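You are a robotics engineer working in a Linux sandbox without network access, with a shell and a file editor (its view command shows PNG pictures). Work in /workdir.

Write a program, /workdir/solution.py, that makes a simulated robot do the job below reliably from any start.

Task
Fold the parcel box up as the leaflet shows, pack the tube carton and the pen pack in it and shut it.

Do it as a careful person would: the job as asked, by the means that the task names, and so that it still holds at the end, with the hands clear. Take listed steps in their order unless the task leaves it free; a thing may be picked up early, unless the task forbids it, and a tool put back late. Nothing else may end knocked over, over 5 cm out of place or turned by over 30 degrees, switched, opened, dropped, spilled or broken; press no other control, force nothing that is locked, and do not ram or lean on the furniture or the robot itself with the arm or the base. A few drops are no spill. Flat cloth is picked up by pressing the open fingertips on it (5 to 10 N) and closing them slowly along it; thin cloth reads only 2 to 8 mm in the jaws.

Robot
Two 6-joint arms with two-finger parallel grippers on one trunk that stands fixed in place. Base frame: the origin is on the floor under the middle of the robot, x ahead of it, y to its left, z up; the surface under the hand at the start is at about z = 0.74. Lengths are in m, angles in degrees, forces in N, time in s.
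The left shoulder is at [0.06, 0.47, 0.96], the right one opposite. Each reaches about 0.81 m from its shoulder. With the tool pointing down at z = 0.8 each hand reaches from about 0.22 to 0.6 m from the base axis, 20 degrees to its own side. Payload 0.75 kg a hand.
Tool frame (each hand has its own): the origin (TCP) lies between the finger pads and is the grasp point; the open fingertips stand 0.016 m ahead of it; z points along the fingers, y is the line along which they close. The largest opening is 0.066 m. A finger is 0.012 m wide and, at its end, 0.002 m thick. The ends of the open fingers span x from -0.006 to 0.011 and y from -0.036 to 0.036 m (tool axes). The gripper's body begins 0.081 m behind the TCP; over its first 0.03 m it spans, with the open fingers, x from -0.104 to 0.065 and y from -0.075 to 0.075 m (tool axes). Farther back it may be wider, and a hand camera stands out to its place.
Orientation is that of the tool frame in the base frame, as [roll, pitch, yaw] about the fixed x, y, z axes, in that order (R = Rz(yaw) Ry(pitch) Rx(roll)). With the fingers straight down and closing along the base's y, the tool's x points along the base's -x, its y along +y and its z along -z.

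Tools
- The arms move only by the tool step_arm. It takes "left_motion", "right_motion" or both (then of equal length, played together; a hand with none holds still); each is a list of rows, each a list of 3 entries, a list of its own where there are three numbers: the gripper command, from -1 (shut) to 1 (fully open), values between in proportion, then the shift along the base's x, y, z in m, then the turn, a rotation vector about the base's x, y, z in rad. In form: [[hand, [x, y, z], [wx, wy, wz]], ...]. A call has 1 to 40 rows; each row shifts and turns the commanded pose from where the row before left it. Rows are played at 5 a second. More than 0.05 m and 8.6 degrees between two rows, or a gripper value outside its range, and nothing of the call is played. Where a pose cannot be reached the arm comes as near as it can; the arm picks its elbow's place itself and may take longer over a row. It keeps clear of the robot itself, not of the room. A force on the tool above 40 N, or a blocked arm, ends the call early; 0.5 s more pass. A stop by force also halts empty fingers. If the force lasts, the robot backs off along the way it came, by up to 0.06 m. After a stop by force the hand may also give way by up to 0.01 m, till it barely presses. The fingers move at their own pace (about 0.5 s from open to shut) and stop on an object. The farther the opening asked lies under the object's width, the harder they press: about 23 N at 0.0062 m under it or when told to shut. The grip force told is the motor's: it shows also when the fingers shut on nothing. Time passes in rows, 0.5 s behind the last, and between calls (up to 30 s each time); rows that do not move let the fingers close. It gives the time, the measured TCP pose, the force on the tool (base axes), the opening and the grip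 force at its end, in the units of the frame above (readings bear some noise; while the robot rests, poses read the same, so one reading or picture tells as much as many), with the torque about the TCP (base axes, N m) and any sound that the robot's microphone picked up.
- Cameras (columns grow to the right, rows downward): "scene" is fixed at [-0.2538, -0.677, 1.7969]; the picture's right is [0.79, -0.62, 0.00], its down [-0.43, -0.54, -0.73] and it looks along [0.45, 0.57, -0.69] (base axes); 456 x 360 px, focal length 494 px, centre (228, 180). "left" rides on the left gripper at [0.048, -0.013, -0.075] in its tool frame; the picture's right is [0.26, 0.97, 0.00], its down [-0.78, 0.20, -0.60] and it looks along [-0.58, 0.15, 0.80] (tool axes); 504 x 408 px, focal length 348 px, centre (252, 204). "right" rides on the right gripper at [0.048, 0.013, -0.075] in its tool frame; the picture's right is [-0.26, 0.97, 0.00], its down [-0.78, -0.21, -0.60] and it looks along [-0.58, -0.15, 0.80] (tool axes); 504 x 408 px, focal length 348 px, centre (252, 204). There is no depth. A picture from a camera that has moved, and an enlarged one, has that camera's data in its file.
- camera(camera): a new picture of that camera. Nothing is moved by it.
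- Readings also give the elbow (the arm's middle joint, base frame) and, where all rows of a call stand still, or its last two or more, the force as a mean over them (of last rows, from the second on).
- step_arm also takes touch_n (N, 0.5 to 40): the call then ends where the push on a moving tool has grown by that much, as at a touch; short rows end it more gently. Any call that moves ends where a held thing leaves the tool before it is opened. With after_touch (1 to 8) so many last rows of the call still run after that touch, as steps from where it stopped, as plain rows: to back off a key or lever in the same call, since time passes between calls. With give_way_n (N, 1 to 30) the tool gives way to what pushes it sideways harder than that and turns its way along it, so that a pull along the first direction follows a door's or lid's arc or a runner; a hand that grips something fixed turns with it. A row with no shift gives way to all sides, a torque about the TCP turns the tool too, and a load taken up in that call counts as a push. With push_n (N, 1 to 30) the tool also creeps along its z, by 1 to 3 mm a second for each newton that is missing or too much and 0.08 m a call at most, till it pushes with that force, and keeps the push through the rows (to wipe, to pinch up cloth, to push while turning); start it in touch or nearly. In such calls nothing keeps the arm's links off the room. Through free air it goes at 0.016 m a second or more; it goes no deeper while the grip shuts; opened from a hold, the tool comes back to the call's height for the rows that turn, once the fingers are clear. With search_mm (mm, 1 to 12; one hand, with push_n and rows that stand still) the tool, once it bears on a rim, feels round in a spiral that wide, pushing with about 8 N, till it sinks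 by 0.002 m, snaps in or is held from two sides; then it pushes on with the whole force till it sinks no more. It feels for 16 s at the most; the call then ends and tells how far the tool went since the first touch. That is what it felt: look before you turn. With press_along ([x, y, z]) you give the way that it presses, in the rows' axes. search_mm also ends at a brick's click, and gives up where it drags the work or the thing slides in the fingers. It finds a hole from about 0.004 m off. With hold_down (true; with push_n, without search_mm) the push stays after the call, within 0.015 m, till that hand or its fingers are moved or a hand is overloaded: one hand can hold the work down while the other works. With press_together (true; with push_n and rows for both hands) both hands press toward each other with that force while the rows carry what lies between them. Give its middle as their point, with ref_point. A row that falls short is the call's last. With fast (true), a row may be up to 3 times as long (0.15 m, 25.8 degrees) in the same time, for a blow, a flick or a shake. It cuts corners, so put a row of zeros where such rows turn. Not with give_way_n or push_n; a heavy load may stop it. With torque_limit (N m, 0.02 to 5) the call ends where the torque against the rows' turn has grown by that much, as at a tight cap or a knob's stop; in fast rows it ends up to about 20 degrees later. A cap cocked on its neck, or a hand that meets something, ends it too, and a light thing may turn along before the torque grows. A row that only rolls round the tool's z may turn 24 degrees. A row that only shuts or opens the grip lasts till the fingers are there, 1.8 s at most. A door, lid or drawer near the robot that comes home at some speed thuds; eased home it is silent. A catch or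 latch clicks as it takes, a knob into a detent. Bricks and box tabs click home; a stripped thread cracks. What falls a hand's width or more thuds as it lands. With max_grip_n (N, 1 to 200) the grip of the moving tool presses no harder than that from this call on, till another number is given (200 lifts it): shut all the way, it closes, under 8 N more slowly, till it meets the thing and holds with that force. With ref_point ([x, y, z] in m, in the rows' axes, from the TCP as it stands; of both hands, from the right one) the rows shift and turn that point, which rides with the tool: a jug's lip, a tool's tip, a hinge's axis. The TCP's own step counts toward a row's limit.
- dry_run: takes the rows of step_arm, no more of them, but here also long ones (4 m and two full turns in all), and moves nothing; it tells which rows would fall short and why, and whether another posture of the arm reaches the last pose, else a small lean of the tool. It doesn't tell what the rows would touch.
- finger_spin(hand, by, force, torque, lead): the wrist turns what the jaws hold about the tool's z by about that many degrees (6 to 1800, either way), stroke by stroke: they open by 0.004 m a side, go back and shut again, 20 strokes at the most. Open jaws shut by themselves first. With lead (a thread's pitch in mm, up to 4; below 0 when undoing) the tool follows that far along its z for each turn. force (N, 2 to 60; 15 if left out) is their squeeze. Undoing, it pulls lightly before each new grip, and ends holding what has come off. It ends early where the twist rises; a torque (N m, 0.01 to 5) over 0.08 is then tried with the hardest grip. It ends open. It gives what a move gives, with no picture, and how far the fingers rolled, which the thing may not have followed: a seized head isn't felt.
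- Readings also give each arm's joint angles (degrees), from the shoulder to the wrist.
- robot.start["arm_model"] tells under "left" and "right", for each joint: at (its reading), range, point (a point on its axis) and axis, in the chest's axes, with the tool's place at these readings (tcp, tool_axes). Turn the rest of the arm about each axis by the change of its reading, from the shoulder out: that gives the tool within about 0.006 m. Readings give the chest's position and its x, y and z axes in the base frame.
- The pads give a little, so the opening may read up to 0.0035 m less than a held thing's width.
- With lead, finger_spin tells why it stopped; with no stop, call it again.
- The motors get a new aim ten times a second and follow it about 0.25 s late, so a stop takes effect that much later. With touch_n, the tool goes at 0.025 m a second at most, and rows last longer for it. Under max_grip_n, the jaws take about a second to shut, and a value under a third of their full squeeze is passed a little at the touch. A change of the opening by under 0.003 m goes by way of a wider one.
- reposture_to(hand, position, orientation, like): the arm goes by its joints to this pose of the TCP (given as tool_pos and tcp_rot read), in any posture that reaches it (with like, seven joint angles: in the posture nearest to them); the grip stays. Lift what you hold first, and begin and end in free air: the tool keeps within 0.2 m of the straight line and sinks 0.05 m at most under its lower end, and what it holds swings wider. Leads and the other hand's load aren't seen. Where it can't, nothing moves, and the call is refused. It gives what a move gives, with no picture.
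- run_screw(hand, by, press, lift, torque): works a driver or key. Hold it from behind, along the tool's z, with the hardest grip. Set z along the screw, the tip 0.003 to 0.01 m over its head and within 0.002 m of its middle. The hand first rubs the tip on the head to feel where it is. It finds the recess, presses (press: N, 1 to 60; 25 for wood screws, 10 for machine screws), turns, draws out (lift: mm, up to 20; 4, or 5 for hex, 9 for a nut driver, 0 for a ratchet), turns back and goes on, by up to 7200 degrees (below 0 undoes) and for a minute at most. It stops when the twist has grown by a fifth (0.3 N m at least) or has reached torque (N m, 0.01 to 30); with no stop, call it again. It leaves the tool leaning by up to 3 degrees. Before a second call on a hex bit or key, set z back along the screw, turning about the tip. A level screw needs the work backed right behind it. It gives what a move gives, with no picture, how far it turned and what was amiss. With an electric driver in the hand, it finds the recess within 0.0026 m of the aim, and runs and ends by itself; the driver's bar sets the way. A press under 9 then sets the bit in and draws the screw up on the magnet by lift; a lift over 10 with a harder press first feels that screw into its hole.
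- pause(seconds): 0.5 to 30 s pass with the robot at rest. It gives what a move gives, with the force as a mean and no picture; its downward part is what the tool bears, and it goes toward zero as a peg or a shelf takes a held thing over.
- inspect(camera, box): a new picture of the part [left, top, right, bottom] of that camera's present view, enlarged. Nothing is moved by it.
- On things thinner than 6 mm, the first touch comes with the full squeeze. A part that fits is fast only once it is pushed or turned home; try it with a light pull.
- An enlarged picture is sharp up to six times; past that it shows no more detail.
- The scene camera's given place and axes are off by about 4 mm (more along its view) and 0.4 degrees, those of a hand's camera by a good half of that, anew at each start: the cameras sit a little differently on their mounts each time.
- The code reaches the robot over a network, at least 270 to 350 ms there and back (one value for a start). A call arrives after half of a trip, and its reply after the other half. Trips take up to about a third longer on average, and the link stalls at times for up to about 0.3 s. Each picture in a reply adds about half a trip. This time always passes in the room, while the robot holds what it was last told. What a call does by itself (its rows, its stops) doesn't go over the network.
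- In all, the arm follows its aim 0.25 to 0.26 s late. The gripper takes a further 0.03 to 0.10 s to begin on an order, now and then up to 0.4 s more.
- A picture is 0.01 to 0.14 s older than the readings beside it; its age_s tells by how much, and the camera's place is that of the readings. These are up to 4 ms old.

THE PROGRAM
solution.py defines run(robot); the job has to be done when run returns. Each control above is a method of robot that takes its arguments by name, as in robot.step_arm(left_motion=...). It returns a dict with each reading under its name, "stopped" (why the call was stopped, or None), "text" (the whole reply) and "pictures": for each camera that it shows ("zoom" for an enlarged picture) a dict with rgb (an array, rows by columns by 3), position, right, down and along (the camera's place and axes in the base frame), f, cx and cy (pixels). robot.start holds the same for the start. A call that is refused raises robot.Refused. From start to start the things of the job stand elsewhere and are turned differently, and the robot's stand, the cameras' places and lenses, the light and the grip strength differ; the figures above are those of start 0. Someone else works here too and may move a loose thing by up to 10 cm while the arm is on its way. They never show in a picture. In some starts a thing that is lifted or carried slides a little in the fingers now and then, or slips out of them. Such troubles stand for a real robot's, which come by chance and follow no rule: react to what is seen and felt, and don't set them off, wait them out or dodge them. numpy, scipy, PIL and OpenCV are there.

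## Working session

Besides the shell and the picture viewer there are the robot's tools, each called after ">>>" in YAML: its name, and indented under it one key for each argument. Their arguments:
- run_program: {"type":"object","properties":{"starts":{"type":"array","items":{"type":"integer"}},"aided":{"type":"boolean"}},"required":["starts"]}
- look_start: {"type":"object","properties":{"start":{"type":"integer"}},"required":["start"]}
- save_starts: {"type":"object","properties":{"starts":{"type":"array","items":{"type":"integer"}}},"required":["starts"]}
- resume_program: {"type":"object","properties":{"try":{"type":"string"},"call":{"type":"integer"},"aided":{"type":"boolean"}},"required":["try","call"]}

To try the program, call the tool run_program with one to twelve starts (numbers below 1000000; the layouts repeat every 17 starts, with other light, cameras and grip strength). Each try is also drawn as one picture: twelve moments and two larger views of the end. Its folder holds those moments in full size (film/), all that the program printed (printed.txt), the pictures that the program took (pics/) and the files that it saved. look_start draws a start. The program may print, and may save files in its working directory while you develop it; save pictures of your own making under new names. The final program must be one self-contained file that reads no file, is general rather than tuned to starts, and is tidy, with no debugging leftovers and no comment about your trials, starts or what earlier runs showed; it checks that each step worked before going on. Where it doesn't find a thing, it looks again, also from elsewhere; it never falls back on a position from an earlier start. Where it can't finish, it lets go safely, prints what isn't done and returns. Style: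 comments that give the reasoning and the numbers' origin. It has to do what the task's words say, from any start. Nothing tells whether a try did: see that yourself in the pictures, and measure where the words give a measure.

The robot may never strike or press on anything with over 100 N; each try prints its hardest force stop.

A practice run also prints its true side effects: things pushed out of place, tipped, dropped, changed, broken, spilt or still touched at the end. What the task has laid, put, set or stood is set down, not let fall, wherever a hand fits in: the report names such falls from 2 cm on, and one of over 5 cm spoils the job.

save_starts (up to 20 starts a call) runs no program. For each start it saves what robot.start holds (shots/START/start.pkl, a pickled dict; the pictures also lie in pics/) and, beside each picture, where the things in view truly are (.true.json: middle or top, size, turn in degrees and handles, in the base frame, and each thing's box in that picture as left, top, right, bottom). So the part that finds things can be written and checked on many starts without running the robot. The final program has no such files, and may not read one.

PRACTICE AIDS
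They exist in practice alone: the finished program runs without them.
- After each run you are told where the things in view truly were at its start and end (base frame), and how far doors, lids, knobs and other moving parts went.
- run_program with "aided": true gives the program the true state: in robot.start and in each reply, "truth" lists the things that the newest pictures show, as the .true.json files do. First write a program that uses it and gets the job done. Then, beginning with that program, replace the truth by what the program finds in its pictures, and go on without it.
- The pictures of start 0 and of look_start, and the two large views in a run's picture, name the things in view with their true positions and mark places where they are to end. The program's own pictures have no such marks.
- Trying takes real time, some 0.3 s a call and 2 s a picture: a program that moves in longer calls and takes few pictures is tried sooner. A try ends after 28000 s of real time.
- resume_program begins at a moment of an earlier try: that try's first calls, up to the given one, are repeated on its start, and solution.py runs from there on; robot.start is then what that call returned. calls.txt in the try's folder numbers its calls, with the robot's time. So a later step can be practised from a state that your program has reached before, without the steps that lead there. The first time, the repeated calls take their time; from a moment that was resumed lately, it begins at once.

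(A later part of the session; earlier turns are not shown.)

View /workdir/m.png

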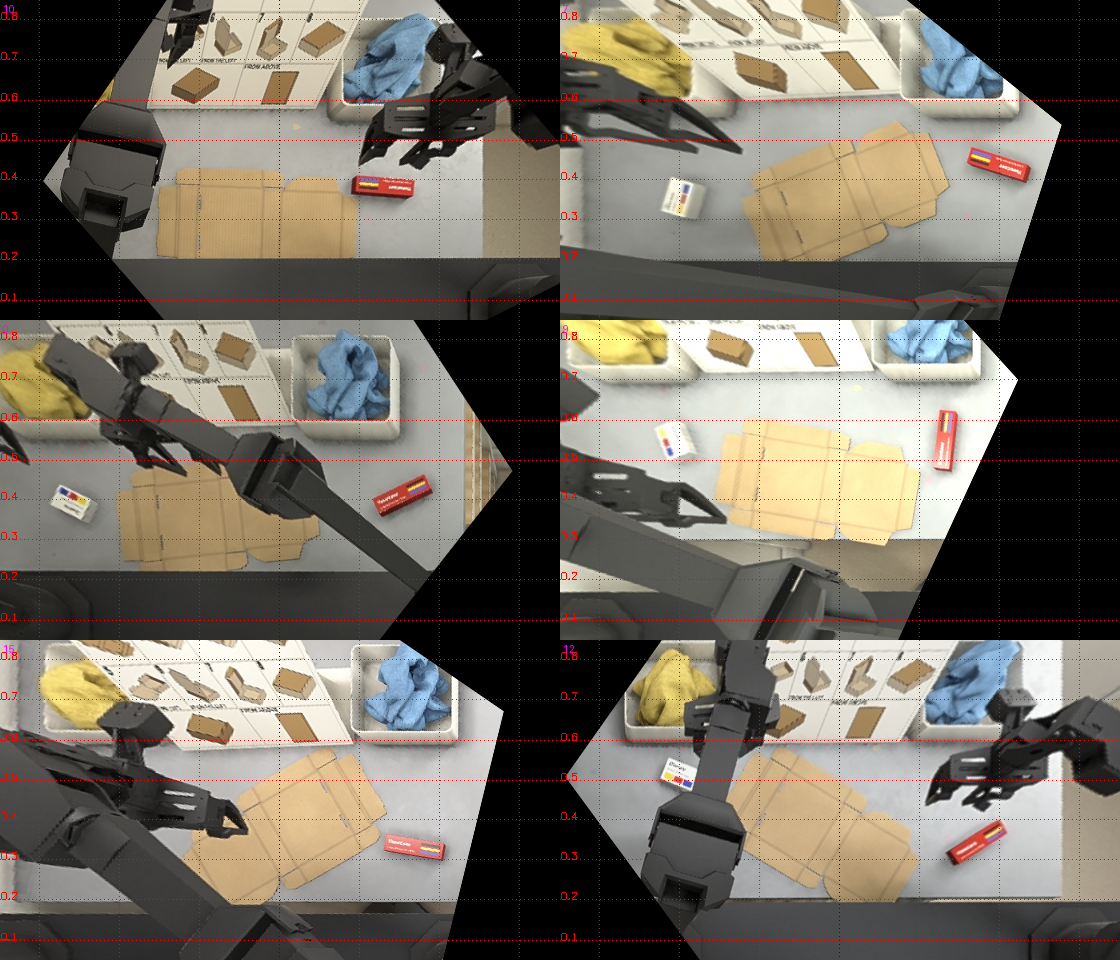

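```bash
cd /workdir
mkdir -p src && cat > src/core.py <<'EOF'
import math

import cv2
import numpy as np
from scipy.spatial.transform import Rotation

TABLE = 0.74
UP = np.array([0.0, 0.0, 1.0])


class Trouble(Exception):
    """A step did not work; the message says which."""


def turn(vector):
    return Rotation.from_rotvec(vector).as_matrix()


def turn_vector(matrix):
    return Rotation.from_matrix(matrix).as_rotvec()


def unit(vector):
    return np.asarray(vector, float) / np.linalg.norm(vector)


def sin(degrees):
    return math.sin(math.radians(degrees))


def cos(degrees):
    return math.cos(math.radians(degrees))


def tool_axes(along, side):
    """The tool's orientation: fingers along `along`, camera toward `side`."""
    z = unit(along)
    x = unit(side - z * np.dot(side, z))
    return np.stack([x, np.cross(z, x), z], 1)


# ---------------------------------------------------------------------------
# The arms
# ---------------------------------------------------------------------------

# Link lengths as in robot.start["arm_model"]. The upper arm has a 60 mm dog-leg.
UPPER_ARM, DOG_LEG, FOREARM, WRIST_TO_TCP = 0.30594, math.atan2(0.06, 0.3), 0.300, 0.1997
SHOULDER = {"left": np.array([0.06, 0.47, 0.96]), "right": np.array([0.06, -0.47, 0.96])}
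JOINT_RANGE = np.radians([[-173, 173], [-102, 68], [4, 176], [-173, 173], [-103, 124], [-173, 173]])
WRIST_TO_TOOL = np.array([[0, 0, 1.0], [0, 1, 0], [-1, 0, 0]])
TIP = 0.016         # the fingertips stand this far ahead of the TCP
WIDEST = 0.066
# Measured on the arms: how far each joint trails its aim through friction, and
# its stiffness in N m/rad.
DEAD_BAND = np.radians([0.15, 0.7, 0.45, 0.2, 0.35, 0.3])
STIFFNESS = np.array([73.0, 200, 220, 60, 120, 20])


def rot_x(a):
    c, s = math.cos(a), math.sin(a)
    return np.array([[1, 0, 0], [0, c, -s], [0, s, c]])


def rot_y(a):
    c, s = math.cos(a), math.sin(a)
    return np.array([[c, 0, s], [0, 1, 0], [-s, 0, c]])


def rot_z(a):
    c, s = math.cos(a), math.sin(a)
    return np.array([[c, -s, 0], [s, c, 0], [0, 0, 1]])


def forward(name, q, jacobian=False):
    """TCP position and orientation (and the Jacobian) for six joint angles."""
    waist = rot_z(q[0])
    elbow = SHOULDER[name] + waist @ rot_y(q[1] + DOG_LEG) @ [0, 0, UPPER_ARM]
    fore = waist @ rot_y(q[1] + q[2] - math.pi / 2)
    wrist = elbow + fore[:, 0] * FOREARM
    rolled = fore @ rot_x(q[3])
    R = rolled @ rot_y(q[4]) @ rot_x(q[5]) @ WRIST_TO_TOOL
    p = wrist + R[:, 2] * WRIST_TO_TCP
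    if not jacobian:
        return p, R
    axes = np.array([UP, waist[:, 1], waist[:, 1], fore[:, 0], rolled[:, 1], R[:, 2]])
    pivots = np.array([SHOULDER[name], SHOULDER[name], elbow, wrist, wrist, wrist])
    return np.vstack([np.cross(axes, p - pivots).T, axes.T])


def inverse(name, p, R):
    """Joint angles for a TCP pose, elbow up and wrist bent down; None if out of range."""
    d = p - R[:, 2] * WRIST_TO_TCP - SHOULDER[name]
    out, reach = math.hypot(d[0], d[1]), np.linalg.norm(d)
    if not 0.15 < reach < UPPER_ARM + FOREARM - 0.002:
        return None
    upper = math.atan2(out, d[2]) - math.acos(
        (UPPER_ARM ** 2 + reach ** 2 - FOREARM ** 2) / (2 * UPPER_ARM * reach))
    waist = math.atan2(d[1], d[0])
    pitch = math.atan2(UPPER_ARM * math.cos(upper) - d[2], out - UPPER_ARM * math.sin(upper))
    M = (rot_z(waist) @ rot_y(pitch)).T @ R @ WRIST_TO_TOOL.T
    q = np.array([waist, upper - DOG_LEG, pitch + math.pi / 2 - upper + DOG_LEG,
                  math.atan2(M[1, 0], -M[2, 0]), math.acos(np.clip(M[0, 0], -1, 1)),
                  math.atan2(M[0, 1], M[0, 2])])
    return q if ((JOINT_RANGE[:, 0] < q) & (q < JOINT_RANGE[:, 1])).all() else None


class Way:
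    """A waypoint; what is left out stays as it was.

    `point` is where the middle between the fingertips goes or, with `finger`
    (a direction), the inner edge of the fingertip on that side. `push` is the
    force that the hand is to exert there.
    """

    def __init__(self, point=None, R=None, opening=None, push=None, finger=None, rows=None):
        self.point, self.R, self.opening = point, R, opening
        self.push, self.finger, self.rows = push, finger, rows


def tip_offset(R, opening, finger):
    """From the TCP to the fingertip that a Way names, in the base frame."""
    side = 0 if finger is None else np.sign(R[:, 1] @ finger)
    return R @ [0, side * max(opening, 0) / 2, TIP]


class Arm:
    """One arm: turns wanted true poses and forces into rows for step_arm.

    Three things stand between command and fingertip. The joints read a little
    wrong (`offsets`, found with the hand camera). They sag (`sag`, learned
    whenever the hand rests in free air). And they trail and give like springs
    with friction, which is added to the command beforehand; that is also how
    the hand is made to push with a given force.
    """

    def __init__(self, name, reading):
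        self.name = name
        self.offsets = np.zeros(6)
        self.sag = np.zeros(6)
        self.drag = np.zeros(6)     # the way each joint last moved, -1 to 1
        self.read(reading)
        self.opening = self.sent_opening = self.width
        self.restart()

    def read(self, reading):
        name = self.name
        self.read_p = np.array(reading[name + "_tool_pos"])
        self.read_R = Rotation.from_euler("xyz", reading[name + "_tcp_rot"], degrees=True).as_matrix()
        q = np.radians(reading[name + "_joint angles"])[[0, 1, 3, 4, 5, 6]]
        self.q = q * [-1, 1, 1, -1, 1, -1] if name == "left" else q     # the left arm reads mirrored
        self.force = np.array(reading[name + "_ft_force"])
        self.width = reading[name + "_grip_width"]
        shift, twist = self.misreading(self.q)
        self.p, self.R = self.read_p + shift, twist @ self.read_R

    def misreading(self, q):
        p, R = forward(self.name, q)
        true_p, true_R = forward(self.name, q + self.offsets)
        return true_p - p, true_R @ R.T

    def restart(self):
        """Take the present pose as aim and command, as the robot does after a stop."""
        self.sent_p, self.sent_R = self.read_p.copy(), self.read_R.copy()
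        self.aim_p, self.aim_R, self.push = self.p.copy(), self.R.copy(), np.zeros(3)
        self.want_p, self.want_R, self.want_q = self.read_p.copy(), self.read_R.copy(), self.q.copy()
        self.sag[:] = 0

    def tip(self, finger=None):
        return self.p + tip_offset(self.R, self.width, finger)

    def aimed_tip(self, finger=None):
        return self.aim_p + tip_offset(self.aim_R, self.opening, finger)

    def row(self, p, R, opening, push):
        q = inverse(self.name, p, R)
        if q is None:
            raise Trouble(f"the {self.name} hand cannot reach {np.round(p, 3)}")
        self.aim_p, self.aim_R, self.opening, self.push = p, R, opening, push
        shift, twist = self.misreading(q)
        self.want_p, self.want_R = p - shift - self.sag[:3], turn(-self.sag[3:]) @ twist.T @ R
        want_q = inverse(self.name, self.want_p, self.want_R)
        if want_q is not None:
            self.drag = np.clip(self.drag + (want_q - self.want_q) / math.radians(0.1), -1, 1)
            self.want_q = want_q
        J = forward(self.name, q, jacobian=True)
        lead = J @ (DEAD_BAND * self.drag + J[:3].T @ push / STIFFNESS)
        sent_p, sent_R = self.want_p + lead[:3], turn(lead[3:]) @ self.want_R
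        # The gripper makes steps under 3 mm by way of a wider opening, so they are saved up.
        if abs(opening - self.sent_opening) > 0.0032:
            self.sent_opening = opening
        row = [float(np.clip(2 * self.sent_opening / WIDEST - 1, -1, 1)),
               (sent_p - self.sent_p).tolist(), turn_vector(sent_R @ self.sent_R.T).tolist()]
        self.sent_p, self.sent_R = sent_p, sent_R
        return row

    def rows(self, ways, step):
        """Rows through the waypoints, `step` metres, 6 degrees and 4 N a row at most."""
        rows = []
        for way in ways:
            R0, opening0, push0 = self.aim_R, self.opening, self.push
            point0 = self.aimed_tip(way.finger)
            point = point0 if way.point is None else np.asarray(way.point, float)
            twist = np.zeros(3) if way.R is None else turn_vector(way.R @ R0.T)
            opening = opening0 if way.opening is None else way.opening
            push = push0 if way.push is None else np.asarray(way.push, float)
            count = way.rows or math.ceil(max(1, np.linalg.norm(point - point0) / step,
                                              np.linalg.norm(twist) / math.radians(6),
                                              np.linalg.norm(push - push0) / 4))
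            for part in np.arange(1, count + 1) / count:
                R, now = turn(twist * part) @ R0, opening0 + (opening - opening0) * part
                p = point0 + (point - point0) * part - tip_offset(R, now, way.finger)
                rows.append(self.row(p, R, now, push0 + (push - push0) * part))
        return rows

    def swing(self, way):
        """Waypoints to `way` along a straight line in joint space, which keeps the wrist in range."""
        opening = self.opening if way.opening is None else way.opening
        goal = way.point - tip_offset(way.R, opening, way.finger)
        q0, q1 = inverse(self.name, self.aim_p, self.aim_R), inverse(self.name, goal, way.R)
        if q0 is None or q1 is None:
            raise Trouble(f"the {self.name} hand cannot reach {np.round(goal, 3)}")
        count = math.ceil(max(1, np.abs(q1 - q0).max() / 0.1))
        ways = []
        for part in np.arange(1, count + 1) / count:
            p, R = forward(self.name, q0 + (q1 - q0) * part)
            p[2] = max(p[2], min(self.aim_p[2], goal[2]))
            ways.append(Way(p + R[:, 2] * TIP, R, opening))
        return ways

    def learn_sag(self):
        self.sag = np.r_[self.read_p - self.want_p, turn_vector(self.read_R @ self.want_R.T)]


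class Rig:
    """Both arms."""

    def __init__(self, robot):
        self.robot = robot
        self.arms = {name: Arm(name, robot.start) for name in SHOULDER}
        self.reply = robot.start

    def move(self, plans, step=0.03):
        """Play {arm: waypoints} together. Raises Trouble if the robot stops the call."""
        saved = {arm: dict(vars(arm)) for arm in plans}
        try:
            rows = {arm: arm.rows([ways] if isinstance(ways, Way) else ways, step)
                    for arm, ways in plans.items()}
        except Trouble:
            for arm in plans:
                vars(arm).update(saved[arm])
            raise
        count = max(map(len, rows.values()))
        for own in rows.values():
            own += [[own[-1][0], [0, 0, 0], [0, 0, 0]]] * (count - len(own))
        for first in range(0, count, 40):
            self.reply = self.robot.step_arm(**{arm.name + "_motion": own[first:first + 40]
                                                for arm, own in rows.items()})
            for arm in self.arms.values():
                arm.read(self.reply)
            if self.reply["stopped"]:
                for arm in self.arms.values():
                    arm.restart()
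                raise Trouble(self.reply["stopped"])

    def settle(self, *arms, within=0.0012):
        """In free air: learn the sag and close in on the aim."""
        for _ in range(3):
            for arm in arms:
                arm.learn_sag()
            off = [arm for arm in arms
                   if np.linalg.norm(arm.tip() - arm.aimed_tip()) > within
                   or np.linalg.norm(turn_vector(arm.R @ arm.aim_R.T)) > 0.025]
            if not off:
                return
            self.move({arm: Way(rows=2) for arm in off})
            arms = off

    def travel(self, plans, height, within=0.0012):
        """Take {arm: waypoint} up to `height` above the table, across and down to the waypoint."""
        moves = {}
        for arm, way in plans.items():
            saved = dict(vars(arm))
            start = arm.aimed_tip()
            ways = [Way(push=np.zeros(3))] if arm.push.any() else []
            if start[2] < TABLE + height:
                ways.append(Way(np.r_[start[:2], TABLE + height]))
            try:
                arm.rows(ways, 0.03)
                above = np.r_[way.point[:2], max(way.point[2], TABLE + height)]
                ways += arm.swing(Way(above, way.R, way.opening, finger=way.finger))
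            finally:
                vars(arm).update(saved)
            moves[arm] = ways + [Way(way.point, finger=way.finger)]
        self.move(moves)
        self.settle(*plans, within=within)

    def picture(self, camera, box=None):
        reply = (self.robot.camera(camera=camera) if box is None
                 else self.robot.inspect(camera=camera, box=[int(round(x)) for x in box]))
        return next(iter(reply["pictures"].values()))


EOF
cat > src/box.py <<'EOF'
# ---------------------------------------------------------------------------
# The box
# ---------------------------------------------------------------------------

# The blank as measured in the cameras' pictures, in mm, in its own frame: the
# origin is on the table under the middle of the base, v points to the front
# wall and u to the side wall that is farther from the robot. Each panel has its
# parent, a point on its crease, the way it sticks out, and its outline.
CARD = 2.6


def _both(half):
    return half + [(-u, v) for u, v in reversed(half)]


PANELS = {
    "base": (None, None, None, _both([(91.3, 81.3), (91.3, -81.3)])),
    "front": ("base", (0, 81.3), (0, 1), _both([(92.8, 126.6), (92.8, 87), (91.3, 81.3)])),
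    "top": ("front", (0, 126.6), (0, 1), _both([(88.5, 133.3), (88.7, 126.6)])),
    "inner": ("top", (0, 133.3), (0, 1), _both([(32, 176), (34, 179), (66, 179), (68, 176),
                                                (85.7, 176), (88.5, 133.3)])),
    "back": ("base", (0, -81.3), (0, -1), _both([(91.2, -81.3), (91.2, -127.5)])),
    "lid": ("back", (0, -127.5), (0, -1), _both([(86.8, -127.5), (86.8, -279.5)])),
    "flap": ("lid", (0, -279.5), (0, -1), _both([(81.8, -279.5), (70.3, -316)])),
}
SIDE_NAME = {1: "far", -1: "near"}
for _s, _name in SIDE_NAME.items():
    for _part, _parent, _crease, _out, _outline in (
            ("side", "base", (91.3, 0), (1, 0), [(91.3, 78.5), (136.2, 78.5), (136.2, -79), (91.3, -79)]),
            ("front ear", _name + " side", (0, 78.5), (0, 1),
             [(94.5, 136.3), (124.3, 136.3), (134.5, 116.6), (134.5, 78.5), (94.5, 78.5)]),
            ("back ear", _name + " side", (0, -79), (0, -1),
             [(94.4, -79), (134.3, -79), (134.3, -111), (124.3, -130.7), (94.4, -130.7)]),
            ("wing", "lid", (86.8, 0), (1, 0),
             [(86.8, -133.5), (93.5, -135), (101.5, -140.5), (109, -148), (116.5, -159.5),
              (123.5, -173.7), (123.5, -258.7), (86.8, -272.6)])):
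        PANELS[f"{_name} {_part}"] = (_parent, (_s * _crease[0], _crease[1]), (_s * _out[0], _out[1]),
                                      [(_s * u, v) for u, v in _outline][::_s])


class Box:
    """Where the blank lies and how far each crease is folded, in degrees."""

    def __init__(self, x, y, heading):
        self.place = np.array([x, y, heading], float)   # heading: direction of v, in rad
        self.angle = {name: 0.0 for name in PANELS}

    def copy(self):
        other = Box(*self.place)
        other.angle = dict(self.angle)
        return other

    @property
    def flip(self):
        """1 if the front wall points to the robot's left, else -1; the work is then mirrored."""
        return 1 if math.sin(self.place[2]) > 0 else -1

    @property
    def axes(self):
        c, s = math.cos(self.place[2]), math.sin(self.place[2])
        return np.array([[s * self.flip, c, 0], [-c * self.flip, s, 0], [0, 0, 1]])

    def at(self, u, v, z):
        return np.r_[self.place[:2], TABLE] + self.axes @ [u, v, z] / 1000

    def along(self, u, v, z):
        return self.axes @ np.array([u, v, z], float)

    def local(self, point):
        return (point - np.r_[self.place[:2], TABLE]) @ self.axes * 1000

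    def hand(self, lean_u, lean_v, camera):
        """Fingers down, the hand leaning toward +u and +v by so many degrees, its camera toward (u, v)."""
        up = self.along(math.tan(math.radians(lean_u)), math.tan(math.radians(lean_v)), 1)
        return tool_axes(-up, self.along(*camera, 0))

    def frame(self, name):
        """(R, t): a point X of the flat blank is now at R X + t, in the box's frame."""
        parent, crease, out, _ = PANELS[name]
        if parent is None:
            return np.eye(3), np.zeros(3)
        R0, t0 = self.frame(parent)
        pivot = np.array([*crease, CARD / 2])
        a = math.radians(self.angle[name])
        R = rot_x(a * out[1]) if out[1] else rot_y(-a * out[0])
        return R0 @ R, R0 @ (pivot - R @ pivot) + t0

    def on(self, name, u, v, z=CARD / 2):
        """Where a point of the flat blank is now, in the base frame."""
        R, t = self.frame(name)
        return self.at(*(R @ [u, v, z] + t))


EOF
cat > src/dev.py <<'EOF'
import pickle
np.set_printoptions(precision=1,suppress=True,linewidth=200)
LOG=[]
SH_={'near side':'NS','far side':'FS','near front ear':'NFE','far front ear':'FFE','near back ear':'NBE','far back ear':'FBE','front':'FW','top':'WT','inner':'IW','back':'BW','lid':'LID','near wing':'NW','far wing':'FaW','flap':'FL'}
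def truth_box(reply,box=None):
    T={t['name']:t for t in reply.get('truth') or []}
    if 'parcel box' in T:
        t=T['parcel box']; place=[*t['centre'][:2],math.radians(t['yaw']-90)]
        if box is None: box=Box(*place)
        box.place=np.array(place)
    far,near=('left','right') if box.flip>0 else ('right','left')
    M={'front wall':'front','wall top':'top','inner wall':'inner','back wall':'back','lid':'lid','lid flap':'flap'}
    for a,b in((far,'far'),(near,'near')): M.update({a+' side':b+' side',a+' front ear':b+' front ear',a+' back ear':b+' back ear',a+' lid wing':b+' wing'})
    for k,n in M.items():
        if 'parcel box '+k in T: box.angle[n]=T['parcel box '+k]['now']
    return box
def state(box): return ' '.join(f"{SH_[n]}={a:.0f}" for n,a in box.angle.items() if abs(a)>1.5)+f" @{box.place[0]:.3f},{box.place[1]:.3f},{math.degrees(box.place[2]):.0f}"
class Spy:
    def __init__(s,robot): s.robot=robot; s.start=robot.start; s.Refused=robot.Refused; s.last=robot.start; s.n=0; s.tag=''
    def __getattr__(s,k):
        f=getattr(s.robot,k)
        def g(**kw):
            r=f(**kw); s.n+=1
            if 'time' in r and 'left_tool_pos' in r: s.last=r
            e=dict(call=k,n=s.n,tag=s.tag,read={a:b for a,b in s.last.items() if a not in('pictures','truth')},truth=r.get('truth'),text=r['text'][:600])
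            if k in('camera','inspect'): e.update(cam=kw['camera'],pic=list(r['pictures'].values())[0])
            if 'click' in r['text'] or 'thud' in r['text'] or 'crack' in r['text']:
                i=max(r['text'].find(w) for w in('click','thud','crack')); print('SOUND',s.n,r['text'][max(0,i-40):i+40].replace('\n',' '))
            LOG.append(e); return r
        return g
def save(): pickle.dump(LOG,open('log.pkl','wb'))
def snap(job,tag='',w=130):
    p=job.rig.robot.start['pictures'].get('scene') if job.rig.robot.start.get('pictures') else None
    if p is None or p['f']>900: p=getattr(job,'scene0',None) or job.rig.picture('scene')
    job.scene0=p
    d=job.box.at(0,-30,40)-np.array(p['position']); z=d@p['along']; u=p['cx']+p['f']*(d@p['right'])/z; v=p['cy']+p['f']*(d@p['down'])/z
    job.rig.robot.tag=tag; job.rig.picture('scene',[u-w/2,v-w*.395,u+w/2,v+w*.395])
def tell(job,tag,*arms):
    b=truth_box(job.rig.reply,job.box.copy())
    print(job.rig.robot.n,tag,state(b),*[f"{a.name[0]} {b.local(a.tip())} F{a.force@b.axes} w{a.width*1e3:.1f}" for a in arms])
EOF
cat > mk2.sh <<'EOF'
#!/bin/bash
cd /workdir/src; cat $(for f in "$@"; do echo $f.py; done) > ../solution.py; cd ..; python3 -m py_compile solution.py
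EOF
chmod +x mk2.sh; cat runs/025_start1/calls.txt | head -30 | tr '\n' ';'
```

```text
1 3.1 s step_arm;2 3.5 s camera;3 4.7 s step_arm;4 9.5 s step_arm;5 10.7 s step_arm;6 12.0 s step_arm;7 13.3 s step_arm;8 14.5 s step_arm;9 15.8 s step_arm;10 17.2 s step_arm;11 19.8 s step_arm;12 21.8 s step_arm;13 24.2 s step_arm;14 25.9 s step_arm;15 27.6 s step_arm;16 29.2 s step_arm;17 30.9 s step_arm;18 32.5 s step_arm;19 34.2 s step_arm;20 35.8 s step_arm;21 38.3 s step_arm;22 39.6 s step_arm;23 40.9 s step_arm;24 42.2 s step_arm;25 43.5 s pause;26 44.6 s step_arm;27 45.9 s step_arm;28 47.3 s step_arm;29 48.5 s step_arm;30 56.7 s step_arm;
```

```bash
cd /workdir && ls && cat mk2.sh && wc -l src/*.py dev/*.py
```

```text
cal8.pkl
dev
m.png
m_scene.png
mk.sh
mk2.sh
pics
runs
shots
solution.py
src
start0
#!/bin/bash
cd /workdir/src; cat $(for f in "$@"; do echo $f.py; done) > ../solution.py; cd ..; python3 -m py_compile solution.py
   93 src/box.py
  302 src/core.py
   40 src/dev.py
   21 dev/e1.py
   27 dev/e10.py
   37 dev/e11.py
   20 dev/e12.py
   13 dev/e2.py
   23 dev/e3.py
   26 dev/e4.py
   21 dev/e5.py
   17 dev/e6.py
   22 dev/e7.py
   25 dev/e8.py
   16 dev/e9.py
   26 dev/kin.py
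   30 dev/kin2.py
   54 dev/lib0.py
   13 dev/lib1.py
   18 dev/mont.py
   74 dev/mot.py
   24 dev/rect.py
   11 dev/t.py
   14 dev/top.py
   58 dev/vis.py
   14 dev/x1.py
 1039 total
```

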